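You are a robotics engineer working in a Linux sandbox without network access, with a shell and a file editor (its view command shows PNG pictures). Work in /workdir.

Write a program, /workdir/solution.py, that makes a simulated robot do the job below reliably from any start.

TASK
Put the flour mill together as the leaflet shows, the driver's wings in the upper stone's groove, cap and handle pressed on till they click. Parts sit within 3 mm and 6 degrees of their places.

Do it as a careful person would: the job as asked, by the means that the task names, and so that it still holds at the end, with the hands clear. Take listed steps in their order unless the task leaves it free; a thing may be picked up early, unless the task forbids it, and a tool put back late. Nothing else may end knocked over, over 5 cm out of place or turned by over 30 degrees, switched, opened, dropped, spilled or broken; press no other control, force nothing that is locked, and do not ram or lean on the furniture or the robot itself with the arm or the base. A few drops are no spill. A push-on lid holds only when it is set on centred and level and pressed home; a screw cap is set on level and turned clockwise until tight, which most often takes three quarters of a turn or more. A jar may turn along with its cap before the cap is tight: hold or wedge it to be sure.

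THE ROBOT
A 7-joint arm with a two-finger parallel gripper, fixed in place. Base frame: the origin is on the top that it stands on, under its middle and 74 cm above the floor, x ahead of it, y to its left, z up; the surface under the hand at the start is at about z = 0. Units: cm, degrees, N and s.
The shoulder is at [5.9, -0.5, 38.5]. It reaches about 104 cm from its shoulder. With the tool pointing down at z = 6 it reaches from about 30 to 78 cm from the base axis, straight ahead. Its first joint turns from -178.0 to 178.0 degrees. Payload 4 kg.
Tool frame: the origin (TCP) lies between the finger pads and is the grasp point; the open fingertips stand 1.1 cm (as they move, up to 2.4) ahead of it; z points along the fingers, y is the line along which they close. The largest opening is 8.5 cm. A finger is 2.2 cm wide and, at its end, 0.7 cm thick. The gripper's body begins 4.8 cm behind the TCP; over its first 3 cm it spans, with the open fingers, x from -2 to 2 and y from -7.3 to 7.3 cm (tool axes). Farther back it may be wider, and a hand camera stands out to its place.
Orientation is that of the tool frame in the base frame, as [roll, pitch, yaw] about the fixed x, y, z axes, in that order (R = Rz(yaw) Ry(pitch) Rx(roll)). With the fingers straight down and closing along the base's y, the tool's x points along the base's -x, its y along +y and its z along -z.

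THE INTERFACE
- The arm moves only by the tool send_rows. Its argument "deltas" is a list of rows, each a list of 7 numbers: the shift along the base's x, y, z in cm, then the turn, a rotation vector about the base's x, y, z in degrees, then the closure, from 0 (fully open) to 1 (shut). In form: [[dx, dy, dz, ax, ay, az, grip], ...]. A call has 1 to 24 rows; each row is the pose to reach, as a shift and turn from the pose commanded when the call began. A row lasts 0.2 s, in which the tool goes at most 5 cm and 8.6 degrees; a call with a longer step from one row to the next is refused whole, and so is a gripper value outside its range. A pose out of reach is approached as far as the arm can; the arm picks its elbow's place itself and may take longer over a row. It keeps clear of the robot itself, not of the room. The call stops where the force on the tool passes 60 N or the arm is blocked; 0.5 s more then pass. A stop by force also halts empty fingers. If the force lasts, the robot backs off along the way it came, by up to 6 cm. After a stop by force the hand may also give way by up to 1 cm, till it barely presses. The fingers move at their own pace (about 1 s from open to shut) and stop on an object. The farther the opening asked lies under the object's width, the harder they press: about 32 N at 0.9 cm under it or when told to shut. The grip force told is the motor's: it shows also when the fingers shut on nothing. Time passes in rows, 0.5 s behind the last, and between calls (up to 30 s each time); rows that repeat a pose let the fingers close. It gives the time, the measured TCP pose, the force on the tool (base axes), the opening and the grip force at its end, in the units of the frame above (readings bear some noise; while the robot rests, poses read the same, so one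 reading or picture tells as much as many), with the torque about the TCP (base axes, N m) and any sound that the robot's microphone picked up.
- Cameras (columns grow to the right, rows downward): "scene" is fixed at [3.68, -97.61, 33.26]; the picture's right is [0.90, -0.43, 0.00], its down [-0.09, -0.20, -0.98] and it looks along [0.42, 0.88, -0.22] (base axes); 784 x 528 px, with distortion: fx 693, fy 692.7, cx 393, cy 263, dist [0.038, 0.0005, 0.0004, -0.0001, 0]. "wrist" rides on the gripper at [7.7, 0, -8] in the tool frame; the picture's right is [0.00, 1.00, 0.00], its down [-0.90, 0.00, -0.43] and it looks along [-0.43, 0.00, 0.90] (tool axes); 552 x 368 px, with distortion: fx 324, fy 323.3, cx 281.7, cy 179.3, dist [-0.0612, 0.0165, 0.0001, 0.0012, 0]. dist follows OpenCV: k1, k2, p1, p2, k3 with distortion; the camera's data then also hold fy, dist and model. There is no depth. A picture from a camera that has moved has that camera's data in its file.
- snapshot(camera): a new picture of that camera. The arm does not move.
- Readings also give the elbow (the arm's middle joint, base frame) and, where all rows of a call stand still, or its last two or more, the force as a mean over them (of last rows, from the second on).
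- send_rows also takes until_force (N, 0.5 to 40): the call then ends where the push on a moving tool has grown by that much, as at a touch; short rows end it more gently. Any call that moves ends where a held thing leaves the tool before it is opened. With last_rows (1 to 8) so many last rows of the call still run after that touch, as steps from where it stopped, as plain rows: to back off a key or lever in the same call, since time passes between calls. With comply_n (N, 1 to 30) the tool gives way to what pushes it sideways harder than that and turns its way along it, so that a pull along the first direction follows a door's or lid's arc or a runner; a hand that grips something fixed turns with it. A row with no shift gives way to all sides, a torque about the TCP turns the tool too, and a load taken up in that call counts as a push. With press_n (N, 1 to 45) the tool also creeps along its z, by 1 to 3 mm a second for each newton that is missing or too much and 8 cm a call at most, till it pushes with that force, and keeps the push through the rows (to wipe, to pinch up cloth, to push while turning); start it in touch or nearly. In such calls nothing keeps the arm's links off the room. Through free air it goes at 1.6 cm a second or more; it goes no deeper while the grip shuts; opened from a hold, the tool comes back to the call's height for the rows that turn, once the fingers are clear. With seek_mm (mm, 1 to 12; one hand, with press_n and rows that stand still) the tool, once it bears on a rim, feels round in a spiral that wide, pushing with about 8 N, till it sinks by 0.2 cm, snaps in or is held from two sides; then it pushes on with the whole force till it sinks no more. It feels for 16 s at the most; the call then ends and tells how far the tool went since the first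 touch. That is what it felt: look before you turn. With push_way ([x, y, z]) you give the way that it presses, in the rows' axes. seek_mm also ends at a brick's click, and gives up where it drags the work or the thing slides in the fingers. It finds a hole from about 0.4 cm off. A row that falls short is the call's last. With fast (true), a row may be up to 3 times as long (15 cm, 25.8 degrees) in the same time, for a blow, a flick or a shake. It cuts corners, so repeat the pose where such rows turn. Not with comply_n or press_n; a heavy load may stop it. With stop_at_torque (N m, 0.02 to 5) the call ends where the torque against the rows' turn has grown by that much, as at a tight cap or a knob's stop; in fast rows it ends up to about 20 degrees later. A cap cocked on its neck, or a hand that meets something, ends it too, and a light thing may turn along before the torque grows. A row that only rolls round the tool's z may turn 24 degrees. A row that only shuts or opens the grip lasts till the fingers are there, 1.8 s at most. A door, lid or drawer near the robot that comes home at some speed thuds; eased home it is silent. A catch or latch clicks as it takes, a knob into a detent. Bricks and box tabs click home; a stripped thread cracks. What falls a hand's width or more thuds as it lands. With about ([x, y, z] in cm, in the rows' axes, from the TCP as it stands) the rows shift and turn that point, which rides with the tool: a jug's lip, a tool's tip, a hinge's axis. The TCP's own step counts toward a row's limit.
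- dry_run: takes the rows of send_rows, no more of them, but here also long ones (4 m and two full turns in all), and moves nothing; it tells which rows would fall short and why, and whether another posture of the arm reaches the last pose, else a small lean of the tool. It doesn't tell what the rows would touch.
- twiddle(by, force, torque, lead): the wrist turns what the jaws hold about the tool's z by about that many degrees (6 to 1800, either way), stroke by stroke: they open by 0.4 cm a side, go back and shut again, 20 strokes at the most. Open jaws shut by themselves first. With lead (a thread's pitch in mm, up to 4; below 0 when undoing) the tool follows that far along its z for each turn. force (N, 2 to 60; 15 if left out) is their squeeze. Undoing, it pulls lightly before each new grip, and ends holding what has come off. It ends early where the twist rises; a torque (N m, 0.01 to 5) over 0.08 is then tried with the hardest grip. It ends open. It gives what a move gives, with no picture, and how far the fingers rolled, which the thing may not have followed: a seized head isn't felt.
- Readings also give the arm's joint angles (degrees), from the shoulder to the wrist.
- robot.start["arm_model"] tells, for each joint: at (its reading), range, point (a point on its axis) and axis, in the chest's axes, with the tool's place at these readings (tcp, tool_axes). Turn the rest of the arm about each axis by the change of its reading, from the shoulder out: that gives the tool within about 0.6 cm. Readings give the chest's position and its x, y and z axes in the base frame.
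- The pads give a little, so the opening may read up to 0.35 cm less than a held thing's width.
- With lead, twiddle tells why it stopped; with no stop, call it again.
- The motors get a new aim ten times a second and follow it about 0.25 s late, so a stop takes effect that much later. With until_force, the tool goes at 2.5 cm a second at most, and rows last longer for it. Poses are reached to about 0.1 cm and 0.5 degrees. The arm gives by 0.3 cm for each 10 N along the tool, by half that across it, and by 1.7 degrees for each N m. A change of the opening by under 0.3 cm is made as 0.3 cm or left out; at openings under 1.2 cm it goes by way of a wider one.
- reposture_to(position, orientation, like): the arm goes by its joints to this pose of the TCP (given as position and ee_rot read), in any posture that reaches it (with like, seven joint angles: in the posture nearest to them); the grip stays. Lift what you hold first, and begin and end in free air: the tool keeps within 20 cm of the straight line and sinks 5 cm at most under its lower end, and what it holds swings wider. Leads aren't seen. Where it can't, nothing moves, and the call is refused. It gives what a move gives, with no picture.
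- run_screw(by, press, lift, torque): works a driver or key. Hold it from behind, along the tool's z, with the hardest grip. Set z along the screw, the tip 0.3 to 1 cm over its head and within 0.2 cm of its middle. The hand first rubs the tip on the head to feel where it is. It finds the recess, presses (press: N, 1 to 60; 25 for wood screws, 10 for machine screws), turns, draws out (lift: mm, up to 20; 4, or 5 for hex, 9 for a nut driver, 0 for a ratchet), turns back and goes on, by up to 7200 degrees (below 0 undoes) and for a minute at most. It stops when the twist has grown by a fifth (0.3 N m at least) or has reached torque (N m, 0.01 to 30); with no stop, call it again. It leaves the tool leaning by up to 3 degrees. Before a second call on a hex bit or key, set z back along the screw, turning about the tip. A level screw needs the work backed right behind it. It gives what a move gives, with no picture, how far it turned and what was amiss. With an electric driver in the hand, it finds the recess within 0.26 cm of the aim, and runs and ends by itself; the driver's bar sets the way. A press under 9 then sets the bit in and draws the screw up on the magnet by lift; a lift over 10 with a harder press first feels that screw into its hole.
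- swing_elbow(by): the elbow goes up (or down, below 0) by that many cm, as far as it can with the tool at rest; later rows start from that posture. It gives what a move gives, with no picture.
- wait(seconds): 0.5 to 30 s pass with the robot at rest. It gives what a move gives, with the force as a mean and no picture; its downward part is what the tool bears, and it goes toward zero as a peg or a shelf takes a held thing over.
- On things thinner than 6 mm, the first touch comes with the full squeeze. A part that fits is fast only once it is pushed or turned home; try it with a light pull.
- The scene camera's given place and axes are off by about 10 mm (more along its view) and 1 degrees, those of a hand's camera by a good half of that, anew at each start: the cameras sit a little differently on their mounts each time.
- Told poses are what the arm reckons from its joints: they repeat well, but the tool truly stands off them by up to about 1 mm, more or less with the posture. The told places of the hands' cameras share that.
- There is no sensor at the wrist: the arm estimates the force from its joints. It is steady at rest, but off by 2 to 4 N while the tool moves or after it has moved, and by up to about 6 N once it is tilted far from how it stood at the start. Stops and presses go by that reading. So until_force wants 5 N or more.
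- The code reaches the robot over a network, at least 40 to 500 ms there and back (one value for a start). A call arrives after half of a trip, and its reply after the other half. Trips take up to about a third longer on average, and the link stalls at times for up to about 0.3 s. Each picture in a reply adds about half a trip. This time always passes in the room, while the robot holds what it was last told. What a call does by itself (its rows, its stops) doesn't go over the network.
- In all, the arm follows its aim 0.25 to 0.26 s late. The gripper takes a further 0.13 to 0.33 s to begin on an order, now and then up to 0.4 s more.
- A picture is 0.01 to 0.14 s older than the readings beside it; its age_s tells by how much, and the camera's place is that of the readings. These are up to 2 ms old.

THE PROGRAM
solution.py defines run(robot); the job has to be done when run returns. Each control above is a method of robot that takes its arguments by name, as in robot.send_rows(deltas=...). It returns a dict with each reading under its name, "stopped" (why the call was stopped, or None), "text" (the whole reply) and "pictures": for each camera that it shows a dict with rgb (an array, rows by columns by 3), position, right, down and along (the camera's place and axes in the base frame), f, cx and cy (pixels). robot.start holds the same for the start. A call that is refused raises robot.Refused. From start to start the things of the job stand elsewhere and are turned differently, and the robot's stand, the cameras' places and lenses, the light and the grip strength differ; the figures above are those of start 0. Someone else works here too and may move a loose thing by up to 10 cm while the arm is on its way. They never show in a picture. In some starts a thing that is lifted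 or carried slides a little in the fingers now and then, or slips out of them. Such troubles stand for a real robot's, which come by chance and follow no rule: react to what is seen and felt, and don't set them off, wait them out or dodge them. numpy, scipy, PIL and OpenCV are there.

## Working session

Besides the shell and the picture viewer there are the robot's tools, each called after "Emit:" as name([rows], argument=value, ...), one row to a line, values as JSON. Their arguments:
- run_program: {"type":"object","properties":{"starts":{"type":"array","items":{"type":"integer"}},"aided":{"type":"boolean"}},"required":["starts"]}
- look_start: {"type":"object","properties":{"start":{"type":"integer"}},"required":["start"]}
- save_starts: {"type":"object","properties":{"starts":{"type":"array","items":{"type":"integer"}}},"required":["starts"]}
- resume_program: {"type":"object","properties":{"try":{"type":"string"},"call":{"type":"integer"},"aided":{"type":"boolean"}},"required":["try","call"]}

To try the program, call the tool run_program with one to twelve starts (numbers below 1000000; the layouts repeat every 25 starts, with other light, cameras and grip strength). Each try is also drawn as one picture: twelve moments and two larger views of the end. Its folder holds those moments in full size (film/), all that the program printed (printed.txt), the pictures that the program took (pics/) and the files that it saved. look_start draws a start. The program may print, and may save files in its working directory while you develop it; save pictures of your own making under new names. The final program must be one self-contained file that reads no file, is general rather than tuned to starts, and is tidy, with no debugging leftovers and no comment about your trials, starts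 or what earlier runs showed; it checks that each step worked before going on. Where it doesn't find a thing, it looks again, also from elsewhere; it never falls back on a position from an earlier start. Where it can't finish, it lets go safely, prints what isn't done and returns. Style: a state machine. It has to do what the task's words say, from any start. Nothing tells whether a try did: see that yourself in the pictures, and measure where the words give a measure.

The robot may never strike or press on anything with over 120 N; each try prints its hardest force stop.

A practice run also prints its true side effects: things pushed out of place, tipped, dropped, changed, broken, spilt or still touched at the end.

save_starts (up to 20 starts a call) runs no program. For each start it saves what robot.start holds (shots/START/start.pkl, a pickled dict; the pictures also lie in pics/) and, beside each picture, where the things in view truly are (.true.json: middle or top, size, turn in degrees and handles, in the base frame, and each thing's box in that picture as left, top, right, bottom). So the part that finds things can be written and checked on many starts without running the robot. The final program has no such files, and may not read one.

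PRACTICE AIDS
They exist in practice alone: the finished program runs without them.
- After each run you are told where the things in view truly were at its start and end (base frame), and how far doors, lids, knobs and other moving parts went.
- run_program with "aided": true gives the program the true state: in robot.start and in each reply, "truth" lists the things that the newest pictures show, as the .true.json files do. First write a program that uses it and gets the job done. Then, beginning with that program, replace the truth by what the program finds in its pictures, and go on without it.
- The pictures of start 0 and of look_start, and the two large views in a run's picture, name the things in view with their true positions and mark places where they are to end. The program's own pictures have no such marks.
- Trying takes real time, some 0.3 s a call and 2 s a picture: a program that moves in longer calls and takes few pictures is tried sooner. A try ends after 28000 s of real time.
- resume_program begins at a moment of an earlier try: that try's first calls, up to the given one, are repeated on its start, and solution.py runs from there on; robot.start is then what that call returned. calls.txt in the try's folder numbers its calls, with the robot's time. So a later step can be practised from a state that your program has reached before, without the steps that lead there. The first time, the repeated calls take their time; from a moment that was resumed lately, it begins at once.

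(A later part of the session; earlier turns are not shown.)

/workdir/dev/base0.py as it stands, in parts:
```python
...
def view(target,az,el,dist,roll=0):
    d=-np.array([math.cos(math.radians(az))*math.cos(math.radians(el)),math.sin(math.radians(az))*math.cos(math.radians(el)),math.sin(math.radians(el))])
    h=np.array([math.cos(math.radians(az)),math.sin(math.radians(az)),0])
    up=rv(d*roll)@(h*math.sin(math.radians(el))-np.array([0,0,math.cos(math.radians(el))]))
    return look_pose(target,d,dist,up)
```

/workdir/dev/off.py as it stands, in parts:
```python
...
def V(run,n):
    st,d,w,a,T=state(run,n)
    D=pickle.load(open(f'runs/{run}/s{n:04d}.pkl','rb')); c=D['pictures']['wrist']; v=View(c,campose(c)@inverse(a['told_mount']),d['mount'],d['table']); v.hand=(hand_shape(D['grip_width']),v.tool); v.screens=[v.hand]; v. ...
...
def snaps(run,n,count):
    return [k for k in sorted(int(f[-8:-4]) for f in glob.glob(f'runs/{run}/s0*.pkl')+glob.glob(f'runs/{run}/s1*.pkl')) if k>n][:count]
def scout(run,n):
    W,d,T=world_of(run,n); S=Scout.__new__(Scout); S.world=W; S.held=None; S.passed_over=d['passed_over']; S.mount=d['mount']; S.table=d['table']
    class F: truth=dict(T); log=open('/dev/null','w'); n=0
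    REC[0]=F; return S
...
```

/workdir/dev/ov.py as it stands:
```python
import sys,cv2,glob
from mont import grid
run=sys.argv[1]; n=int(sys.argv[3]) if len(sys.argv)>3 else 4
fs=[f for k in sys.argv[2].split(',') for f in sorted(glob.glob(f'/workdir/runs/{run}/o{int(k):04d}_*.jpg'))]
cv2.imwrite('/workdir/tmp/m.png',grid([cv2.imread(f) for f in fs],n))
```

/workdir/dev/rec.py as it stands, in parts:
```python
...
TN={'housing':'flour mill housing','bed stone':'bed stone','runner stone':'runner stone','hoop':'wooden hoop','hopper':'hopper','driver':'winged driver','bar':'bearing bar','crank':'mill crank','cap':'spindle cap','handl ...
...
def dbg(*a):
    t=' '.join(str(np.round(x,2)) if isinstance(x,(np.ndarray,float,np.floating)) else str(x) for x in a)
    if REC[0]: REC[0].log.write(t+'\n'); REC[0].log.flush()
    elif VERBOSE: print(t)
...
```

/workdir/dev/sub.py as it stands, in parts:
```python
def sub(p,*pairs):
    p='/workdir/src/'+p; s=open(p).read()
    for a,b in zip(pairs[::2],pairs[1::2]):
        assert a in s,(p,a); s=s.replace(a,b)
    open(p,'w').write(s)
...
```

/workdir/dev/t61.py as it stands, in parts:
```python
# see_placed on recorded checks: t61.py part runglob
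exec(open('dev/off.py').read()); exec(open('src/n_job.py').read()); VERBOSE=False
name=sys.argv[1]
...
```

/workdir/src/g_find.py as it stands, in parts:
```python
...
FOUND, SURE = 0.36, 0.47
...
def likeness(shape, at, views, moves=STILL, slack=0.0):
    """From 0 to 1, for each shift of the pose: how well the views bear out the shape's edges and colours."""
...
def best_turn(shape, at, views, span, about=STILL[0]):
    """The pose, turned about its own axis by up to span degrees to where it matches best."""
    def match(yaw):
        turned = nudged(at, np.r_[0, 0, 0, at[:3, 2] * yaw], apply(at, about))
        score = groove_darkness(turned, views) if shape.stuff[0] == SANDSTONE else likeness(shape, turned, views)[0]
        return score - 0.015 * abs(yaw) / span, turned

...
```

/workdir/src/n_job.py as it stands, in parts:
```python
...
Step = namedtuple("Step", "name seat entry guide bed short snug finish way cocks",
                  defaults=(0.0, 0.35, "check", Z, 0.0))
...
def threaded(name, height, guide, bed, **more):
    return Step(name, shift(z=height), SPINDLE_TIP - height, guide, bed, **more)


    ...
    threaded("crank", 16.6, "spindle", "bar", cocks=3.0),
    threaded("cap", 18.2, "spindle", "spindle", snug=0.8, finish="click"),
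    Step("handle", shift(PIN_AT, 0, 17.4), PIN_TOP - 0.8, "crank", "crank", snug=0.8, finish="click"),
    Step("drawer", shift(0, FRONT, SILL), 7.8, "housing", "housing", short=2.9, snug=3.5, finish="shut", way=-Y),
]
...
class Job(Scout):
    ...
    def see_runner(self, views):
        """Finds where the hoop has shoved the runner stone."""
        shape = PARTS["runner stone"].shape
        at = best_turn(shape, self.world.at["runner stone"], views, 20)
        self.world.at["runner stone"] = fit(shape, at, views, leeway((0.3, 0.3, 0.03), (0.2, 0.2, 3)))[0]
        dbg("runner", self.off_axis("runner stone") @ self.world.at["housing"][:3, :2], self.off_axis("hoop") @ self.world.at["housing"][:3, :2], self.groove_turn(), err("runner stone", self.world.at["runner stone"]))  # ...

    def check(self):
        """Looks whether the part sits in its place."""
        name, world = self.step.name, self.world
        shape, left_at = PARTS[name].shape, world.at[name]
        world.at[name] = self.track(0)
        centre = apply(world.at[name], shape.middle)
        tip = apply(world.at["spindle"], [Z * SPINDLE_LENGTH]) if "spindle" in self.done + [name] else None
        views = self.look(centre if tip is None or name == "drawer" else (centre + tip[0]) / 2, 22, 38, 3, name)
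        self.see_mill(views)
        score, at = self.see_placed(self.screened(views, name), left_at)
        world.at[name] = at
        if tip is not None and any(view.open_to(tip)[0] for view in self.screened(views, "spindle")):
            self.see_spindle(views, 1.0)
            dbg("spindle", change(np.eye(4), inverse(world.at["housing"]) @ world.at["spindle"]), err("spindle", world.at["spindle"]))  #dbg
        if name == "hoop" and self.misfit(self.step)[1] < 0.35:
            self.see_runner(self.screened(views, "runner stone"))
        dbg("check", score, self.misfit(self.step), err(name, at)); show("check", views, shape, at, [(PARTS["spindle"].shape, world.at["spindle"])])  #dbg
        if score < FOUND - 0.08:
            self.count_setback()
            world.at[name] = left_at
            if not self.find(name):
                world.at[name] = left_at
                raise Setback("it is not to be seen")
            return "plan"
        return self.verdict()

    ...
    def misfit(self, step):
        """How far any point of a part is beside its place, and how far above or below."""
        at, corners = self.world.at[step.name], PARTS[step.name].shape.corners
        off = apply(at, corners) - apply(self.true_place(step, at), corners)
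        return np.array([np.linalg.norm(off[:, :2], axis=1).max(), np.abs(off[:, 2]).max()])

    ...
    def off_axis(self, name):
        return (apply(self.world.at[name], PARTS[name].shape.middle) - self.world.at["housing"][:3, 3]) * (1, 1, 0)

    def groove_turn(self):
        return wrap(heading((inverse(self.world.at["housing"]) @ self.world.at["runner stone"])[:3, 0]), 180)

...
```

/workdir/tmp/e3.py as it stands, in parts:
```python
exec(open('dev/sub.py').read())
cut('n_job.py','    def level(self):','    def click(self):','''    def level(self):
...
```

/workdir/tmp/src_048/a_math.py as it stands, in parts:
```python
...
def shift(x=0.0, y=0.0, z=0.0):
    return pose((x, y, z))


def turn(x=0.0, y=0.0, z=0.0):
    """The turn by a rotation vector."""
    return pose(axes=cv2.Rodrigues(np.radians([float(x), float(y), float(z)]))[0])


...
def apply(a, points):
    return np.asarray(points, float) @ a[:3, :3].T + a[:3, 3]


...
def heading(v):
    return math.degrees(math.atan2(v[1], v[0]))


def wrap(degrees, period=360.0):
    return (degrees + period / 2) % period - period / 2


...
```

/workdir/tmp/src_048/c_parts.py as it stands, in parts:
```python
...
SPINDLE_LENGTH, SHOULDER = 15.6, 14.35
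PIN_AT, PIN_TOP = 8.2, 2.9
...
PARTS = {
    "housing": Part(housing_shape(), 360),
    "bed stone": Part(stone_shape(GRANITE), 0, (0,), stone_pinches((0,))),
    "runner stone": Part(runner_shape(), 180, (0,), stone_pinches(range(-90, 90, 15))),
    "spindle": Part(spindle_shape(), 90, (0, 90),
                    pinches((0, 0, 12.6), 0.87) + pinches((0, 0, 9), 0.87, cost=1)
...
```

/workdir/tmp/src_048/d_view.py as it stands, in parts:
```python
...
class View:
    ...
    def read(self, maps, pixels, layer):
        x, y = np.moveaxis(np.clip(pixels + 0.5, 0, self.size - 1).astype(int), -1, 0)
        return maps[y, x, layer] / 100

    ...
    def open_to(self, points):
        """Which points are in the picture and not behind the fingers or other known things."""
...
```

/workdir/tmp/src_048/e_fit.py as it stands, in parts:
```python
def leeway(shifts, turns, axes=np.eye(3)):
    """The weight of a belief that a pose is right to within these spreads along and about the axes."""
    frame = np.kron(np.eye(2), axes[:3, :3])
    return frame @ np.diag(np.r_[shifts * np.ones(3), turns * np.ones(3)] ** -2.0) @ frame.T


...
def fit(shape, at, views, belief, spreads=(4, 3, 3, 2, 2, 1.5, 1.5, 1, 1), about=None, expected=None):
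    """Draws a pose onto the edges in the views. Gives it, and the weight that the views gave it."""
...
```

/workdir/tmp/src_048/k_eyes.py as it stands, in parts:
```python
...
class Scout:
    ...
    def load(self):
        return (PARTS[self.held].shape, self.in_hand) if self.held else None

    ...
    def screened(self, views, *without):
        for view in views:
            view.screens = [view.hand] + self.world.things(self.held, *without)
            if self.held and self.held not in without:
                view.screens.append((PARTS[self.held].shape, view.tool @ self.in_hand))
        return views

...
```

```bash
cd /workdir; n=$(grep -n '^== plan hopper' runs/048_start91/log.txt | head -1 | cut -d: -f1); sed -n "$n,\$p" runs/048_start91/log.txt | grep -v -E '^  \[time|^go|wait seconds|swing_elbow|^before|^gripped|^plan' | cut -c1-170 | grep -v -E '^  \[[0-9]+\]  [0-9]+x' | head -75; ls runs/048_start91 | grep '^o0[5-8]' | tr '\n' ' '
```

```text
== plan hopper
== pick hopper
  [466] snap
== carry hopper
== align hopper
  [474] snap
held 0.48 [-0.04  0.03 -0.04 -0.69 -0.93  1.02] at [ 54.25 -13.21  25.05] yaw -136.6 tilt 1.4 ERR [-0.05 -0.01  0.05] y0.0 t-1
  [477] snap
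held 0.56 [-0.02  0.01 -0.   -0.26 -0.16  0.03] at [ 54.36 -13.15  23.22] yaw -137.6 tilt 0.4 ERR [-0.14  0.05  0.12] y0.0 t-1
guide [0.43] [-0.04  0.    0.    0.   -0.    0.  ] at [ 54.32 -13.1    8.96] yaw 132.0 tilt 0.2 ERR [0.02 0.   0.06] y0.0 t0
== insert hopper
  descend False 0.02 [0. 0. 0. 0. 0. 0.] [-0.2 -0.8 -2.3] 0
== release hopper
== check hopper
  [487] snap
  [490] snap
  [494] snap
mill [0.44] at [ 55.12 -14.     3.54] yaw 42.3 tilt 0.0 ERR [ 0.12 -0.    0.04] y0.3 t0
spindle [-0.16  0.05  3.98 -0.01  0.4  -1.61] at [ 54.16 -13.11  11.82] yaw 40.7 tilt 0.4 ERR [-0.04 -0.01  0.02] y0.7 t0
check 0.59 [0.1  0.05] at [ 54.37 -13.08  13.36] yaw -138.1 tilt 0.3 ERR [-0.03  0.02  0.06] y0.0 t0
== locate hopper
  [498] snap
  [503] snap
  [507] snap
measure bar 0.65 at [78.34 -3.78  1.43] yaw 131.7 tilt 5.5 ERR [0.04 0.02 0.03] y0.7 t0
== plan bar
== pick bar
  [511] snap
== carry bar
== align bar
  [520] snap
held 0.47 [-0.02  0.03 -0.01 -0.03 -0.1   0.23] at [ 54.12 -12.97  23.71] yaw 41.0 tilt 0.3 ERR [-0.08  0.03  0.01] y0.0 t-1
  [523] snap
held 0.54 [-0.   -0.   -0.    0.05  0.02  0.01] at [ 54.17 -13.08  21.81] yaw 40.5 tilt 0.1 ERR [-0.13  0.02  0.01] y0.5 t0
guide [0.] [0. 0. 0. 0. 0. 0.] at [ 54.16 -13.11  11.82] yaw 40.7 tilt 0.4 ERR [-0.04 -0.01  0.02] y0.7 t0
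== insert bar
  descend False 0.01 [0. 0. 0. 0. 0. 0.] [-0.2 -0.2  0.2] 0
== release bar
== check bar
  [533] snap
  [536] snap
  [541] snap
mill [0.44] at [ 55.1  -14.04   3.54] yaw 42.3 tilt 0.0 ERR [ 0.1  -0.04  0.04] y0.3 t0
spindle [-0.16  0.05  3.98  0.14  0.57 -1.56] at [ 54.17 -13.14  11.82] yaw 40.7 tilt 0.6 ERR [-0.03 -0.04  0.02] y0.7 t1
check 0.62 [0.24 0.03] at [ 54.46 -13.08  15.81] yaw 42.0 tilt 0.1 ERR [0.06 0.02 0.01] y-0.0 t0
== locate bar
  [544] snap
  [550] snap
  [555] snap
measure crank 0.56 at [77.8   9.95  2.57] yaw 45.4 tilt 0.0 ERR [0.   0.05 0.07] y0.4 t0
== plan crank
== pick crank
  [559] snap
== carry crank
== align crank
  [568] snap
held 0.51 [ 0.02  0.03  0.01 -0.09  0.03 -0.  ] at [ 57.3  -10.5   24.31] yaw 40.6 tilt 0.2 ERR [-0.1   0.    0.11] y0.6 t0
  [571] snap
held 0.6 [ 0.    0.01  0.01  0.08 -0.28 -0.08] at [ 57.22 -10.49  22.4 ] yaw 40.5 tilt 0.2 ERR [-0.08  0.01  0.1 ] y0.5 t0
guide [0.] [0. 0. 0. 0. 0. 0.] at [ 54.17 -13.14  11.82] yaw 40.7 tilt 0.6 ERR [-0.03 -0.04  0.02] y0.7 t1
== insert crank
  descend False 0.1 [0. 0. 0. 0. 0. 0.] [ 0.  -0.8 -1.2] 0
== release crank
== check crank
  [580] snap
  [584] snap
  [588] snap
mill [0.42] at [ 55.17 -14.04   3.53] yaw 42.2 tilt 0.0 ERR [ 0.17 -0.04  0.03] y0.2 t0
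spindle [-0.16  0.05  3.98  0.27 -1.28 -1.69] at [ 54.06 -13.33  11.81] yaw 40.5 tilt 1.3 ERR [-0.34 -0.23  0.01] y-1.5 t0
check 0.59 [0.31 0.12] at [ 57.56 -10.47  18.16] yaw 41.8 tilt 0.8 ERR [0.06 0.03 0.06] y0.8 t1
== locate crank
  [592] snap
  [597] snap
  [601] snap
measure cap 0.75 at [87.24  4.02  2.09] yaw -0.2 tilt 0.0 ERR [-0.06  0.02  0.09] y0.0 t0
o0507_measure_bar_0.jpg o0507_measure_bar_1.jpg o0507_measure_bar_2.jpg o0511_pick_0.jpg o0520_held_0.jpg o0523_guide_0.jpg o0523_held_0.jpg o0541_check_0.jpg o0541_check_1.jpg o0541_check_2.jpg o0555_measure_crank_0.jpg o0555_measure_crank_1.jpg o0555_measure_crank_2.jpg o0559_pick_0.jpg o0568_held_0.jpg o0571_guide_0.jpg o0571_held_0.jpg o0588_check_0.jpg o0588_check_1.jpg o0588_check_2.jpg o0601_measure_cap_0.jpg o0601_measure_cap_1.jpg o0601_measure_cap_2.jpg o0605_pick_0.jpg o0615_held_0.jpg o0618_guide_0.jpg o0618_held_0.jpg o0622_held_0.jpg o0651_check_0.jpg o0651_check_1.jpg o0651_check_2.jpg o0681_measure_cap_0.jpg o0681_measure_cap_1.jpg o0681_measure_cap_2.jpg o0685_pick_0.jpg o0698_held_0.jpg o0701_guide_0.jpg o0701_held_0.jpg o0705_held_0.jpg o0758_check_0.jpg o0758_check_1.jpg o0758_check_2.jpg o0787_check_0.jpg o0787_check_1.jpg o0787_check_2.jpg o0815_check_0.jpg o0815_check_1.jpg o0815_check_2.jpg o0843_check_0.jpg o0843_check_1.jpg o0843_check_2.jpg o0871_check_0.jpg o0871_check_1.jpg o0871_check_2.jpg o0899_check_0.jpg o0899_check_1.jpg o0899_check_2.jpg 
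```

```bash
cd /workdir; cd dev; python ov.py 048_start91 588,618,758,701 4; cd ..; grep -n "def spindle_shape" -A22 src/c_parts.py; grep -n "def cap_shape" -A12 src/c_parts.py; grep -n '"cap"' -A4 src/c_parts.py
```

```text
44:def spindle_shape():
45-    return (lathe([(0, 0), (0.3, 0), (0.47, 0.3), (0.47, 5.6), (0, 5.6)], MIRROR, 16)
46-            + box(both(0.87), both(0.87), (5.6, SHOULDER), MIRROR)
47-            + lathe([(0, SHOULDER), (0.35, SHOULDER), (0.35, 15.37), (0.22, SPINDLE_LENGTH), (0, SPINDLE_LENGTH)],
48-                    STEEL, 16))
49-
50-
51-def driver_shape():
52-    return (disc(1.18, 0, 2.4, IRON) + box(both(7.2), both(0.79), (0.2, 0.8), IRON)
53-            + box(both(0.93), both(0.93), (2.4, 2.4 + PRINT), MIRROR))
54-
55-
56-def hopper_shape():
57-    return lathe([(4.9, 0), (5.1, 0), (5.1, 0.6), (5.85, 0.6), (5.85, 0.8), (2.5, 0.81), (5, 3.3), (5, 4.6),
58-                  (4.7, 4.6), (4.7, 3.32), (1.98, 0.78), (1.98, 0.6), (4.9, 0.6)], COPPER, 40)
59-
60-
61-def bar_shape():
62-    foot = box((5.33, 5.7), both(1.75), (0, 0.7), IRON)
63-    return (box(both(11.4), both(2.2), (0.7, 1.7), IRON) + disc(0.71, 1.7, 1.7 + PRINT, MIRROR)
64-            + foot + foot.moved(turn(z=180)))
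65-
66-
83:def cap_shape():
84-    return lathe([(0, 0), (1.09, 0), (1.09, 1.35), (0.99, 1.66), (0.57, 2), (0, 2)], BRASS, plain=(2, 3, 4))
85-
86-
87-def handle_shape():
88-    return lathe([(0, 0), (1, 0), (1.1, 2.12), (1.3, 3.4), (1.2, 4.2), (0.74, 4.6), (0, 4.6)], WOOD, plain=(2, 3, 4, 5))
89-
90-
91-def leaflet_shape():
92-    sheet = box(both(42), (0, 0.3), (0, 30.2), PAPER).moved(shift(0, -9.4, 0.4) @ turn(x=-30))
93-    return sheet + box(both(42), both(19.3), (0, 0.3), PAPER)
94-
95-
173:    "cap": Part(cap_shape(), 0, (0, 90, 180),
174-                pinches((0, 0, 1.4), 2.18) + pinches((0, 0, 0.5), 2.18, cost=0.5) + end_to_end(2.0)),
175-    "handle": Part(handle_shape(), 0, (0, 85, 180),
176-                   pinches((0, 0, 3.7), 2.6) + pinches((0, 0, 1.2), 2.15, cost=1) + end_to_end(4.6)),
177-    "drawer": Part(drawer_shape(), 360, (0, (0, 90), (0, -90), -90, 180),
```

View /workdir/tmp/m.png

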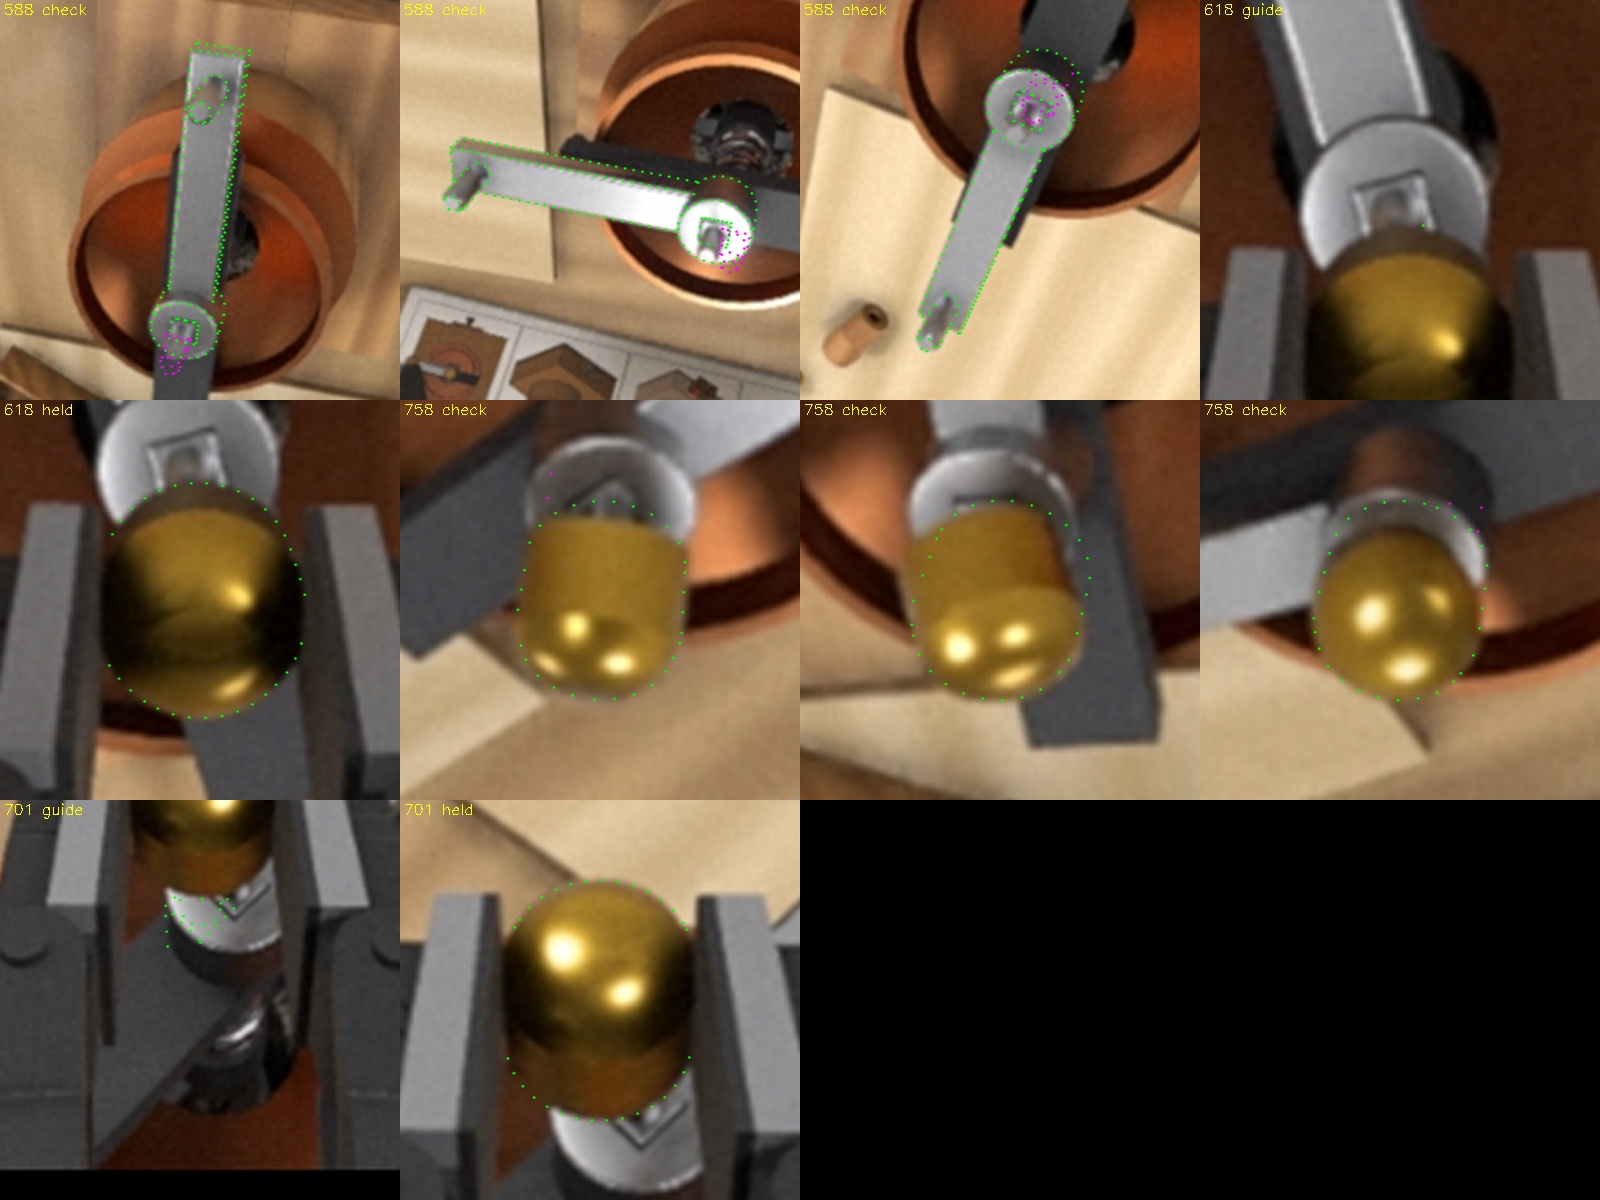

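```bash
cd /workdir; python - <<'EOF'
import glob,re,collections
R=collections.defaultdict(list)
for f in sorted(glob.glob('runs/03[1367]_*/log.txt')+glob.glob('runs/04[4-8]_*/log.txt')):
    h=None; park=False; n=0
    for l in open(f):
        if l.startswith('plan '): park=l.strip().endswith('True')
        m=re.match(r'  descend \w+ (\S+)',l)
        if m: h=float(m[1]); n+=1
        if l.startswith('== insert'): n=0
        m=re.match(r'== release (.*)',l)
        if m and not park and h is not None: R[m[1]].append((h,n,f[5:-8]))
for k in ('cap','handle'): print(k,sorted(round(h,2) for h,_,_ in R[k]))
for k,v in R.items(): print(k,len(v),[(n,r) for _,n,r in v if n>2])
EOF
n=$(grep -n '^== plan runner' runs/048_start89/log.txt | head -1 | cut -d: -f1); sed -n "$n,\$p" runs/048_start89/log.txt | grep -E '^==|^held|^guide|^check|^mill|^spindle|^runner|^nudged' | cut -c1-170 | head -90
```

```text
cap [-0.15, -0.15, -0.01, 0.05, 0.07, 0.08, 0.08, 0.11, 0.11, 0.12, 0.12, 0.12, 0.12, 0.13, 0.15, 0.15, 0.16, 0.17, 0.17, 0.18, 0.18, 0.19, 0.19, 0.19, 0.19, 0.2, 0.2, 0.2, 0.2, 0.2, 0.21, 0.21, 0.21, 0.21, 0.21, 0.21, 0.22, 0.22, 0.22, 0.22, 0.23, 0.23, 0.24, 0.24, 0.26, 0.26, 0.27, 0.28, 0.28, 0.29, 0.3, 0.31, 0.44, 0.66]
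handle [0.04, 0.07, 0.08, 0.09, 0.09, 0.1, 0.1, 0.12, 0.13, 0.14, 0.14, 0.14, 0.14, 0.15, 0.15, 0.16, 0.16, 0.17, 0.17, 0.17, 0.17, 0.17, 0.18, 0.18, 0.18, 0.18, 0.18, 0.19, 0.19, 0.19, 0.19, 0.19, 0.19, 0.19, 0.2, 0.2, 0.2, 0.2, 0.21, 0.22, 0.23, 0.23, 0.23, 0.24, 0.24, 0.25, 0.25, 0.25, 0.26, 0.26, 0.27, 0.32, 0.51]
bed stone 59 []
runner stone 63 [(4, '031_start7'), (3, '044_start31'), (8, '048_start92')]
spindle 58 []
driver 59 [(3, '033_start22'), (3, '036_start50'), (3, '044_start47'), (25, '048_start89'), (25, '048_start89'), (25, '048_start92')]
spring 56 []
hoop 55 [(4, '031_start6')]
hopper 55 []
bar 55 [(24, '033_start13')]
crank 55 [(3, '036_start1')]
cap 54 [(5, '048_start91'), (9, '048_start91')]
handle 53 []
drawer 52 [(4, '036_start58')]
== plan runner stone
== pick runner stone
== carry runner stone
== align runner stone
held 0.43 [-0.16  0.01 -0.12 10.84  2.76 -5.82] at [54.3   5.75 12.45] yaw -47.8 tilt 11.1 ERR [-0.   -0.05  0.15] y0.2 t0
held 0.53 [-0.04  0.   -0.07 -0.57  0.07  0.19] at [54.7   5.27 10.77] yaw -42.5 tilt 0.6 ERR [-0.1  -0.03  0.07] y0.5 t1
guide [0.31] [-0.01 -0.01 -0.    0.    0.   -0.03] at [55.59  6.24  3.53] yaw 137.2 tilt 0.0 ERR [-0.01 -0.06  0.03] y0.2 t0
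== insert runner stone
== release runner stone
== check runner stone
mill [0.52] at [55.61  6.26  3.53] yaw 137.2 tilt 0.0 ERR [ 0.01 -0.04  0.03] y0.2 t0
check 0.46 [0.21 0.05] at [54.73  5.38  9.56] yaw -41.0 tilt 0.1 ERR [-0.07 -0.02  0.06] y10.0 t0
== locate runner stone
== plan spindle
== pick spindle
== carry spindle
== align spindle
held 0.29 [-0.03  0.04  0.08  0.1   0.01 -5.98] at [54.73  5.33 21.83] yaw 40.8 tilt 0.1 ERR [-0.07 -0.07  0.03] y-6.2 t0
held 0.34 [ 0.    0.01  0.    0.16 -0.02 -0.92] at [54.79  5.37 19.76] yaw 46.3 tilt 0.1 ERR [-0.01 -0.03  0.06] y-6.7 t0
guide [0.4] [ 0.02 -0.01 -0.    0.   -0.    0.03] at [55.63  6.25  3.53] yaw 137.2 tilt 0.0 ERR [ 0.03 -0.05  0.03] y0.2 t0
== insert spindle
== release spindle
== check spindle
mill [0.47] at [55.6   6.23  3.53] yaw 137.2 tilt 0.0 ERR [-0.   -0.07  0.03] y0.2 t0
spindle [ -0.02  -0.08   3.97  -0.31  -0.11 -85.28] at [54.78  5.34 11.79] yaw 52.0 tilt 0.3 ERR [-0.02 -0.06 -0.01] y-2.0 t0
check 0.37 [0.12 0.04] at [54.78  5.33 11.79] yaw 50.2 tilt 0.3 ERR [-0.02 -0.07 -0.01] y-3.8 t0
== locate spindle
== plan driver
== pick driver
== carry driver
== align driver
held 0.53 [-0.04 -0.02  0.01  0.32  0.39  0.19] at [54.77  5.33 24.15] yaw 142.0 tilt 0.7 ERR [-0.03 -0.07  0.05] y-0.0 t1
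held 0.61 [-0.02  0.01  0.01  0.39  0.07  0.18] at [54.72  5.31 22.13] yaw 142.1 tilt 0.8 ERR [0.02 0.01 0.03] y0.1 t1
guide [0.37] [ 0.01  0.02  0.   -0.08  0.06  0.04] at [54.78  5.34 11.79] yaw 52.0 tilt 0.2 ERR [-0.02 -0.06 -0.01] y-2.0 t0
== insert driver
held 0.33 [-0.02 -0.01  0.    0.01  0.7  -1.07] at [54.72  5.33 11.89] yaw 138.0 tilt 0.4 ERR [ 0.02 -0.07  0.09] y-1.0 t0
held 0.3 [0.01 0.   0.03 0.33 0.25 0.36] at [54.84  5.45 11.89] yaw 135.5 tilt 0.7 ERR [-0.06 -0.05  0.09] y-0.5 t1
held 0.29 [ 0.02  0.    0.03  0.35  0.4  -5.09] at [54.88  5.51 11.87] yaw 139.2 tilt 0.6 ERR [-0.02  0.01  0.07] y-5.8 t1
== release driver
== check driver
mill [0.46] at [55.61  6.25  3.53] yaw 137.2 tilt 0.0 ERR [ 0.01 -0.05  0.03] y0.2 t0
spindle [ -0.02  -0.08   3.97  -1.22   0.74 -84.52] at [54.66  5.45 11.79] yaw 52.7 tilt 1.3 ERR [-0.04  0.05 -0.01] y-1.3 t0
check 0.38 [0.51 0.8 ] at [54.62  5.4  11.82] yaw 144.1 tilt 0.3 ERR [ 0.02 -0.    0.02] y0.1 t0
== plan driver
== pick driver
== carry driver
== align driver
held 0.54 [ 0.03  0.02  0.05 -0.18 -0.25  0.16] at [54.49  5.53 24.19] yaw 143.0 tilt 0.5 ERR [-0.11 -0.07  0.09] y0.0 t1
held 0.62 [ 0.03 -0.01  0.02 -0.34 -0.06 -0.07] at [54.49  5.55 22.12] yaw 142.5 tilt 0.2 ERR [-0.01 -0.05  0.12] y0.5 t0
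guide [0.38] [-0.01 -0.04 -0.    0.11 -0.04 -0.11] at [54.66  5.43 11.79] yaw 52.6 tilt 1.3 ERR [-0.14  0.13 -0.01] y-1.4 t1
== insert driver
held 0.34 [-0.    0.   -0.01 -0.46 -0.26  0.02] at [54.66  5.38 11.9 ] yaw 139.3 tilt 0.4 ERR [-0.04 -0.02  0.1 ] y0.3 t0
held 0.34 [ 0.    0.01  0.05 -0.35 -0.23 -0.55] at [54.89  5.39 11.87] yaw 134.4 tilt 0.3 ERR [-0.01 -0.01  0.07] y-0.6 t0
held 0.35 [ 0.   -0.    0.04 -0.23 -0.02  0.39] at [54.92  5.45 11.89] yaw 144.3 tilt 0.5 ERR [-0.08 -0.05  0.09] y0.3 t0
== release driver
== check driver
mill [0.5] at [55.61  6.27  3.53] yaw 137.2 tilt 0.0 ERR [ 0.01 -0.03  0.03] y0.2 t0
spindle [ -0.02  -0.07   3.97   0.22   0.12 -84.96] at [54.85  5.39 11.79] yaw 52.2 tilt 0.2 ERR [ 0.05 -0.01 -0.01] y3.2 t-1
check 0.4 [0.2  0.89] at [54.82  5.38 11.79] yaw 139.0 tilt 2.2 ERR [ 0.02 -0.02  0.09] y0.0 t0
== plan driver
== pick driver
== carry driver
== align driver
held 0.51 [ 0.04  0.03  0.02  0.23 -0.49  1.26] at [54.8   5.39 24.14] yaw 143.4 tilt 0.5 ERR [-0.1  -0.01  0.04] y-0.6 t1
held 0.6 [ 0.03 -0.02  0.02 -0.25  0.02  0.26] at [54.91  5.42 22.14] yaw 142.6 tilt 0.2 ERR [ 0.01 -0.08  0.04] y-0.4 t0
guide [0.45] [-0.09 -0.12  0.    0.39 -0.29 -0.23] at [54.8   5.33 11.79] yaw 52.0 tilt 0.3 ERR [-0.   -0.07 -0.01] y2.0 t0
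== insert driver
held 0.3 [ 0.01 -0.01 -0.   -0.03  0.35  2.55] at [54.73  5.4  11.85] yaw 141.7 tilt 0.5 ERR [-0.07  0.    0.05] y2.7 t-1
== release driver
== check driver
mill [0.47] at [55.6   6.26  3.53] yaw 137.2 tilt 0.0 ERR [ 0.   -0.04  0.03] y0.2 t0
spindle [ -0.02  -0.05   3.97  -0.55   0.23 -87.76] at [54.73  5.38 11.8 ] yaw 49.5 tilt 0.5 ERR [ 0.03 -0.02 -0.  ] y4.5 t1
check 0.4 [0.15 0.05] at [54.69  5.41 11.05] yaw 135.7 tilt 0.4 ERR [-0.01  0.01  0.05] y0.7 t0
== locate driver
== plan spring
== pick spring
== carry spring
== align spring
held 0.46 [-0.01 -0.02  0.06 -0.01 -0.19  0.03] at [54.76  5.43 24.59] yaw -40.8 tilt 0.1 ERR [ 0.06 -0.07 -0.01] y0.0 t0
held 0.5 [-0.   -0.03 -0.05 -0.15 -0.29  0.05] at [54.7   5.39 22.47] yaw -40.3 tilt 0.4 ERR [ 0.1  -0.11 -0.13] y0.0 t0
guide [0.26] [ 0.01  0.02 -0.   -0.08  0.03 -0.1 ] at [54.74  5.4  11.8 ] yaw 49.4 tilt 0.5 ERR [ 0.04 -0.   -0.  ] y4.4 t1
== insert spring
== release spring
== check spring
mill [0.49] at [55.61  6.26  3.53] yaw 137.2 tilt 0.0 ERR [ 0.01 -0.04  0.03] y0.2 t0
spindle [ -0.02  -0.05   3.96  -0.4    0.18 -88.5 ] at [54.76  5.38 11.79] yaw 48.7 tilt 0.4 ERR [ 0.06 -0.02 -0.01] y3.7 t0
check 0.47 [0.16 0.11] at [54.69  5.46 13.89] yaw -44.3 tilt 1.3 ERR [-0.01 -0.04  0.09] y0.0 t1
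== locate spring
== plan hoop
== pick hoop
```

```bash
cd /workdir; python - <<'EOF'
import glob,re,collections
R=[];Q=[]
for f in sorted(glob.glob('runs/03[167]_*/log.txt')+glob.glob('runs/04[4-8]_*/log.txt')):
    for l in open(f):
        m=re.match(r'== (\w+) (.*)',l)
        if m: st,part=m[1],m[2]
        m=re.match(r'  \[(\d+)\]',l)
        if m: n=m[1]
        m=re.match(r'check (\S+) .* y(\S+) t',l)
        if m and part=='runner stone': R.append((abs(float(m[2])),m[1],f[5:-8],n))
        m=re.match(r'runner .* y(\S+) t',l)
        if m: Q.append((abs(float(m[1])),f[5:-8],n))
print(len(R),sorted(R)[::-1][:8]); print(len(Q),sorted(Q)[::-1][:8])
EOF
n=$(grep -n '^== plan runner' runs/048_start92/log.txt | head -1 | cut -d: -f1); sed -n "$n,\$p" runs/048_start92/log.txt | grep -E '^==|^held|^guide|^check|^mill|^spindle|^runner|^nudged|descend' | cut -c1-170 | head -92; sed -n '/^== insert runner/,/^== check runner/p' runs/048_start89/log.txt | cut -c1-200
```

```text
61 [(12.0, '0.45', '048_start92', '191'), (10.0, '0.46', '048_start89', '173'), (9.7, '0.46', '048_start92', '213'), (9.0, '0.46', '036_start58', '177'), (7.5, '0.48', '031_start8', '167'), (5.0, '0.5', '036_start24', '173'), (0.8, '0.6', '031_start6', '194'), (0.8, '0.58', '048_start77', '174')]
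26 [(0.8, '048_start77', '464'), (0.7, '048_start76', '450'), (0.7, '044_start46', '402'), (0.6, '048_start90', '423'), (0.5, '044_start36', '548'), (0.4, '048_start95', '425'), (0.4, '048_start89', '678'), (0.4, '048_start75', '427')]
== plan runner stone
== pick runner stone
== carry runner stone
== align runner stone
held 0.29 [-0.06  0.15 -0.04  2.93 10.94  0.07] at [52.65  2.25 12.35] yaw 134.7 tilt 11.7 ERR [-0.15 -0.15 -0.15] y-5.3 t5
held 0.33 [-0.02  0.02  0.03  0.8   4.58  1.42] at [52.88  2.15 10.72] yaw 136.3 tilt 4.5 ERR [-0.12 -0.15 -0.18] y-4.7 t1
held 0.32 [-0.01 -0.01 -0.01  0.13 -0.45 -0.07] at [53.    2.01 10.78] yaw 134.8 tilt 0.5 ERR [-0.1  -0.29 -0.22] y-5.2 t-7
guide [0.32] [ 0.02  0.01  0.   -0.   -0.   -0.11] at [53.89  3.01  3.53] yaw 135.0 tilt 0.1 ERR [0.09 0.11 0.03] y-0.0 t0
== insert runner stone
  descend False 0.37 [0. 0. 0. 0. 0. 0.] [-1.3 -0.7 -1.5] 0
held 0.27 [-0.09  0.12 -0.01  3.11  1.92  0.98] at [52.89  2.26  9.88] yaw 135.9 tilt 3.7 ERR [-0.21 -0.14 -0.22] y-5.1 t-3
  descend False 0.4 [-0.09  0.08  0.    0.    0.    0.5 ] [-0.2 -0.1 -3.6] 0
  descend False 0.41 [ 0.01 -0.17 -0.   -0.   -0.   -1.  ] [-0.1  0.9 -2.8] 0
  descend False 0.39 [0.13 0.16 0.   0.   0.   0.  ] [-2.   0.5 -3.6] 0
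  descend False 0.37 [-0.24 -0.04 -0.    0.    0.    2.  ] [-2.3  1.4 -4.6] 0
  descend False 0.4 [ 0.23 -0.14  0.   -0.   -0.   -2.5 ] [-1.5 -0.5 -1.5] 0
  descend False 0.38 [-0.08  0.28  0.    0.    0.    0.  ] [-2.2  1.9 -2. ] 0
  descend False 0.35 [-0.15 -0.28 -0.    0.    0.    3.5 ] [-2.1  0.9 -3.7] 0
== release runner stone
== check runner stone
mill [0.55] at [53.86  3.    3.53] yaw 135.1 tilt 0.1 ERR [0.06 0.1  0.03] y0.1 t0
check 0.45 [0.26 0.04] at [53.06  2.24  9.51] yaw 134.0 tilt 0.2 ERR [0.06 0.14 0.01] y-12.0 t0
== straighten runner stone
held 0.35 [ 0.09 -0.21  0.03  0.3  -0.02  2.54] at [53.09  2.19  9.59] yaw 136.4 tilt 0.5 ERR [0.09 0.09 0.09] y-8.6 t1
nudged [-0.12 -0.09 -0.   -0.   -0.   -1.35] [-0.4  0.1  3.2] None
== check runner stone
mill [0.51] at [53.87  2.99  3.53] yaw 135.1 tilt 0.1 ERR [0.07 0.09 0.03] y0.1 t0
check 0.46 [0.1  0.01] at [53.01  2.1   9.53] yaw 134.3 tilt 0.1 ERR [0.11 0.1  0.03] y-9.7 t0
== locate runner stone
== plan spindle
== pick spindle
== carry spindle
== align spindle
held 0.38 [ 0.06 -0.06 -0.02 -0.01 -0.06 -1.02] at [53.01  2.   21.69] yaw -135.9 tilt 0.1 ERR [0.11 0.1  0.09] y-0.9 t0
held 0.42 [ 0.02 -0.02 -0.01  0.17  0.13  2.03] at [53.02  2.12 19.73] yaw -132.9 tilt 0.5 ERR [0.12 0.12 0.03] y1.1 t1
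guide [0.35] [-0.01  0.02 -0.01  0.   -0.   -0.01] at [53.86  3.01  3.52] yaw 135.1 tilt 0.1 ERR [0.06 0.11 0.02] y0.1 t0
== insert spindle
  descend False -0.04 [0. 0. 0. 0. 0. 0.] [-1.7 -0.6  1.3] 0
== release spindle
== check spindle
mill [0.47] at [53.88  2.99  3.52] yaw 135.1 tilt 0.1 ERR [0.08 0.09 0.02] y0.1 t0
spindle [-0.   -0.01  3.93  0.   -0.05 89.77] at [53.01  2.1  11.75] yaw -135.2 tilt 0.1 ERR [ 0.11  0.1  -0.05] y0.8 t0
check 0.38 [0.02 0.07] at [53.01  2.1  11.75] yaw -135.1 tilt 0.1 ERR [ 0.11  0.1  -0.05] y0.9 t0
== locate spindle
== plan driver
== pick driver
== carry driver
== align driver
held 0.55 [ 0.03 -0.12 -0.2  -0.62  0.37 -0.04] at [53.05  2.06 23.92] yaw 135.1 tilt 0.5 ERR [0.15 0.06 0.02] y0.1 t1
held 0.62 [-0.   -0.01  0.    0.04 -0.18  0.18] at [53.01  2.09 22.13] yaw 135.2 tilt 0.1 ERR [0.11 0.09 0.03] y0.2 t-1
guide [0.42] [-0.03 -0.03  0.    0.1  -0.11 -0.04] at [52.99  2.09 11.75] yaw -135.2 tilt 0.2 ERR [ 0.09  0.09 -0.05] y0.8 t0
== insert driver
  descend False 0.83 [0. 0. 0. 0. 0. 0.] [-0.4  1.2  0.9] 0
held 0.33 [ 0.    0.01 -0.01 -0.1  -0.53 -1.32] at [53.03  2.06 11.86] yaw 132.9 tilt 0.6 ERR [0.13 0.06 0.06] y-1.1 t1
  descend False 0.8 [0. 0. 0. 0. 0. 0.] [-0.7 -0.4 -0.1] 0
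  descend False 0.79 [ 0.01 -0.08 -0.   -0.   -0.   -1.  ] [-0.5 -0.5  0.7] 0
  descend False 0.81 [0. 0. 0. 0. 0. 0.] [0.5 0.  0.9] 0
  descend False 0.79 [-0.12 -0.02 -0.    0.    0.    2.  ] [0.1 0.2 1.3] 0
  descend False 0.79 [0. 0. 0. 0. 0. 0.] [ 0.8 -1.8  1.3] 0
  descend False 0.8 [-0.04  0.14  0.    0.    0.    0.  ] [ 0.1 -1.5  0.8] 0
  descend False 0.78 [0. 0. 0. 0. 0. 0.] [-1.2 -1.7  1.5] 0
  descend False 0.76 [ 0.16  0.06  0.   -0.   -0.   -4.  ] [-0.8 -0.5  0.7] 0
held 0.33 [-0.01 -0.01  0.03 -0.24 -0.39  1.26] at [53.16  2.1  11.84] yaw 131.7 tilt 0.4 ERR [0.06 0.   0.04] y-0.3 t0
  descend False 0.82 [0. 0. 0. 0. 0. 0.] [-0.8 -0.4 -0.2] 0
  descend False 0.83 [ 0.08 -0.17 -0.    0.    0.    5.  ] [-0.7  0.1  1.1] 0
  descend False 0.82 [0. 0. 0. 0. 0. 0.] [-0.8  0.2  2.5] 0
  descend False 0.8 [-0.18 -0.1  -0.    0.    0.    0.  ] [-1.  -0.8  0.5] 0
  descend False 0.8 [0. 0. 0. 0. 0. 0.] [1.5 0.  0.5] 0
  descend False 0.8 [-0.13  0.18  0.   -0.   -0.   -5.  ] [ 0.1 -0.3  0.8] 0
  descend False 0.78 [0. 0. 0. 0. 0. 0.] [-0.1  0.5  2.4] 0
  descend False 0.76 [0.18 0.15 0.   0.   0.   5.  ] [ 0.  -2.   1.6] 0
held 0.32 [-0.01 -0.03  0.03  0.14 -0.11  2.1 ] at [53.12  2.16 11.85] yaw 141.1 tilt 0.1 ERR [0.12 0.06 0.05] y2.1 t-1
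  descend False 0.8 [0. 0. 0. 0. 0. 0.] [-1.5 -0.7  0.6] 0
  descend False 0.8 [ 0.18 -0.18 -0.    0.    0.    0.  ] [-1.5  0.   0.3] 0
  descend False 0.76 [0. 0. 0. 0. 0. 0.] [-0.3 -1.3  1.2] 0
  descend False 0.76 [-0.17 -0.21 -0.   -0.   -0.   -5.  ] [ 1.3  0.7 -0.3] 0
  descend False 0.73 [0. 0. 0. 0. 0. 0.] [ 0.7 -0.5  0.2] 0
  descend False 0.77 [-0.23  0.16  0.    0.    0.    5.  ] [1.4 0.8 0.6] 0
  descend False 0.73 [0. 0. 0. 0. 0. 0.] [-0.6 -1.3  1.2] 0
  descend False 0.72 [0. 0. 0. 0. 0. 0.] [ 0.  -0.4  2.3] 0
== release driver
== check driver
mill [0.52] at [53.89  3.    3.52] yaw 135.0 tilt 0.1 ERR [0.09 0.1  0.02] y0.0 t0
spindle [-0.   -0.01  3.93  0.43 -0.49 89.69] at [53.07  2.16 11.75] yaw -135.3 tilt 0.5 ERR [ 0.07  0.16 -0.05] y2.7 t-0
check 0.44 [0.29 0.84] at [53.09  2.18 11.76] yaw 132.4 tilt 1.6 ERR [ 0.09  0.08 -0.04] y0.4 t-0
== plan driver
== pick driver
== carry driver
== align driver
held 0.55 [ 0.01 -0.1  -0.03 -0.1  -0.26 -0.28] at [53.18  2.11 24.11] yaw 134.2 tilt 0.4 ERR [0.08 0.11 0.01] y0.2 t-1
held 0.62 [-0.02 -0.   -0.01  0.18 -0.23  0.27] at [53.09  2.2  22.2 ] yaw 135.0 tilt 0.4 ERR [-0.01  0.1  -0.  ] y0.0 t-1
guide [0.4] [-0.08 -0.08  0.    0.28 -0.27 -0.16] at [53.02  2.12 11.76] yaw -135.5 tilt 0.1 ERR [ 0.12  0.12 -0.04] y1.5 t0
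== insert runner stone
  [time] 22:25:46 cpu 184 sim 426 send_rows 241 swing_elbow 7 wait 32 snapshot 26
  [158]  16x[0.0,0.0,-2.21,-0.0,0.0,-0.0,1.0] until_force=7.0 p=[56.45,8.58,12.46] F=[1.5,-1.1,-3.3] w=3.16 q=[56,55,38,111,33,15,-102] stopped in row 8: the force on the tool changed by as much as wa
  descend False 0.07 [0. 0. 0. 0. 0. 0.] [ 1.5 -1.1 -3.3] 0
== release runner stone
  [time] 22:25:51 cpu 184 sim 428 send_rows 246 swing_elbow 7 wait 32 snapshot 26
  [159]  3x[0.0,0.0,0.0,0.0,0.0,0.0,0.35] p=[56.46,8.58,12.46] F=[1.5,-1.1,-1.2] w=5.53 q=[56,55,38,111,33,15,-102]  ['mean force: [1.48,-1.27,-1.48]']
  [160]  7x[-0.0,-0.0,5.0,0.0,0.0,0.0,0.35] p=[56.4,8.53,17.45] F=[1.8,-0.6,-1.1] w=5.53 q=[56,48,37,111,33,21,-98]  
  [161]  3x[0.0,0.0,0.0,0.0,0.0,0.0,0.0] p=[56.43,8.6,17.46] F=[2.1,0.0,-0.4] w=8.52 q=[56,48,37,111,33,21,-97]  ['mean force: [2.08,-0.05,-0.55]']
== check runner stone
```

```bash
cd /workdir; cat > dev/t67.py <<'EOF'
# replay of the runner's check with the groove reading
exec(open('dev/off.py').read())
name='runner stone'; shape=PARTS[name].shape; R=[]
for d in sorted(glob.glob('runs/03[167]_*')+glob.glob('runs/04[4-8]_*')):
    run=d[5:]; cks=sorted(glob.glob(d+'/ck*'))
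    for k,f in enumerate(cks[:-1]):
        st,D,w,a,T=pickle.load(open(f,'rb'))
        if st!='check' or D['step'][2][0]!=name: continue
        n0,n1=int(f[-8:-4]),int(cks[k+1][-8:-4]); ns=[n for n in snaps(run,n0,3) if n<=n1]
        if len(ns)<3: continue
        S=scout(run,n1+1); S.held=None; views=S.screened([V(run,n) for n in ns],name); at0=S.world.at[name]; t=views[-1].truth.get(TN[name])
        if not t: continue
        at=fit(shape,best_turn(shape,at0,views,20),views,leeway((0.3,0.3,0.03),(0.2,0.2,3)))[0]
        e=lambda at:(wrap(heading(at[:3,0])-t['yaw'],180),np.linalg.norm((apply(at,shape.middle)-t['centre'])[:2]),likeness(shape,at,views)[0])
        R.append((*e(at0),*e(at)))
        if abs(R[-1][0])>1.5 or abs(R[-1][3])>1.5: print(run,n0,np.round(R[-1],2),flush=True)
print(len(R),np.abs(R).mean(0).round(2),np.abs(R).max(0).round(2))
EOF
time python dev/t67.py
```

```text
031_start8 157 [-7.54  0.09  0.48 -0.42  0.08  0.59]
036_start24 163 [4.98 0.04 0.5  0.14 0.04 0.56]
036_start58 165 [-9.02  0.06  0.46  0.88  0.06  0.58]
048_start89 161 [10.02  0.07  0.46  0.26  0.08  0.57]
048_start92 182 [-12.02   0.15   0.45  -0.48   0.15   0.57]
048_start92 204 [-9.65  0.15  0.46 -0.05  0.15  0.55]
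61 [1.16 0.08 0.55 0.32 0.08 0.56] [12.02  0.23  0.62  0.88  0.23  0.62]
real	1m7.152s
user	0m59.602s
sys	0m2.333s
```

```bash
cd /workdir; cat > /tmp/e1.py <<'EOF'
exec(open('dev/sub.py').read())
sub('n_job.py', '''    threaded("cap", 18.2, "spindle", "spindle", snug=0.8, finish="click"),
    Step("handle", shift(PIN_AT, 0, 17.4), PIN_TOP - 0.8, "crank", "crank", snug=0.8, finish="click"),
''', '''    threaded("cap", 18.2, "crank", "crank", snug=0.4, finish="click", cocks=2.0),
    Step("handle", shift(PIN_AT, 0, 17.4), PIN_TOP - 0.8, "crank", "crank", snug=0.55, finish="click", cocks=2.8),
''', '''        if tip is not None and any(view.open_to(tip)[0] for view in self.screened(views, "spindle")):
''', '''        bare = tip is not None and "crank" not in self.done + [name] * int(score > FOUND)
        if bare and any(view.open_to(tip)[0] for view in self.screened(views, "spindle")):
''', '''        if name == "hoop" and self.misfit(self.step)[1] < 0.35:
''', '''        if name in ("runner stone", "hoop") and self.misfit(self.step)[1] < 0.35:
''', '''        """Finds where the hoop has shoved the runner stone."""''', '''        """Finds where the runner stone lies, and how its groove runs."""''',
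'''        dbg("runner", self.off_axis("runner stone") @ self.world.at["housing"][:3, :2], self.off_axis("hoop") @ self.world.at["housing"][:3, :2], self.groove_turn()''',
'''        dbg("runner", self.off_axis("runner stone") @ self.world.at["housing"][:3, :2], self.groove_turn()''')
EOF
python /tmp/e1.py; cat dev/t61.py; cat > dev/t68.py <<'EOF'
# where the cap is aimed: by the spindle, or by the crank
exec(open('dev/off.py').read())
R=[]
for d in sorted(glob.glob('runs/03[67]_*')+glob.glob('runs/04[4-8]_*')):
    for f in sorted(glob.glob(d+'/ck*')):
        st,D,w,a,T=pickle.load(open(f,'rb'))
        if st=='locate' and D['done'][-1:]==['crank']:
            t=T['mill crank']; m=PARTS['crank'].shape.middle; hub=np.array(t['centre'])-apply(turn(z=t['yaw']),m*(1,1,0))
            a=apply(w['at']['spindle'],Z*SPINDLE_LENGTH); b=apply(w['at']['crank'],Z*3)
            R.append((np.linalg.norm((a-hub)[:2]),np.linalg.norm((b-hub)[:2]),np.linalg.norm((a-b)[:2]))); break
print(len(R),np.percentile(R,[50,90,100],axis=0).round(2))
EOF
python dev/t68.py
```

```text
# see_placed on recorded checks: t61.py part runglob
exec(open('dev/off.py').read()); exec(open('src/n_job.py').read()); VERBOSE=False
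name=sys.argv[1]
for d in [d for g in sys.argv[2:] for d in sorted(glob.glob('runs/'+g))]:
    L=open(d+'/log.txt').read().split('\n'); run=d[5:]; c=0
    for i,l in enumerate(L):
        if l=='== check '+name and c<4:
            c+=1; ns=[]
            for j in range(i+1,len(L)):
                if L[j].startswith('check '): break
                if L[j].endswith('snap'): ns.append(int(L[j].split(']')[0].strip(' [')))
            W,dd,T=world_of(run,ns[0]); J=Job.__new__(Job); J.world=W; J.step=next(s for s in STEPS if s.name==name); J.parking=False; J.turned=dd['turned']; J.held=None
            left=W.at[name]; views=J.screened([V(run,k) for k in ns[:3]],name); t0=time.time()
            sc,at=J.see_placed(views,left); print(run,ns[-1],round(sc,2),terr(name,at,views[-1]),f'off {apart(at,J.track(0)):.2f} {time.time()-t0:.0f}s',flush=True)
35 [[0.1  0.09 0.07]
 [0.19 0.16 0.17]
 [0.62 0.19 0.7 ]]
```

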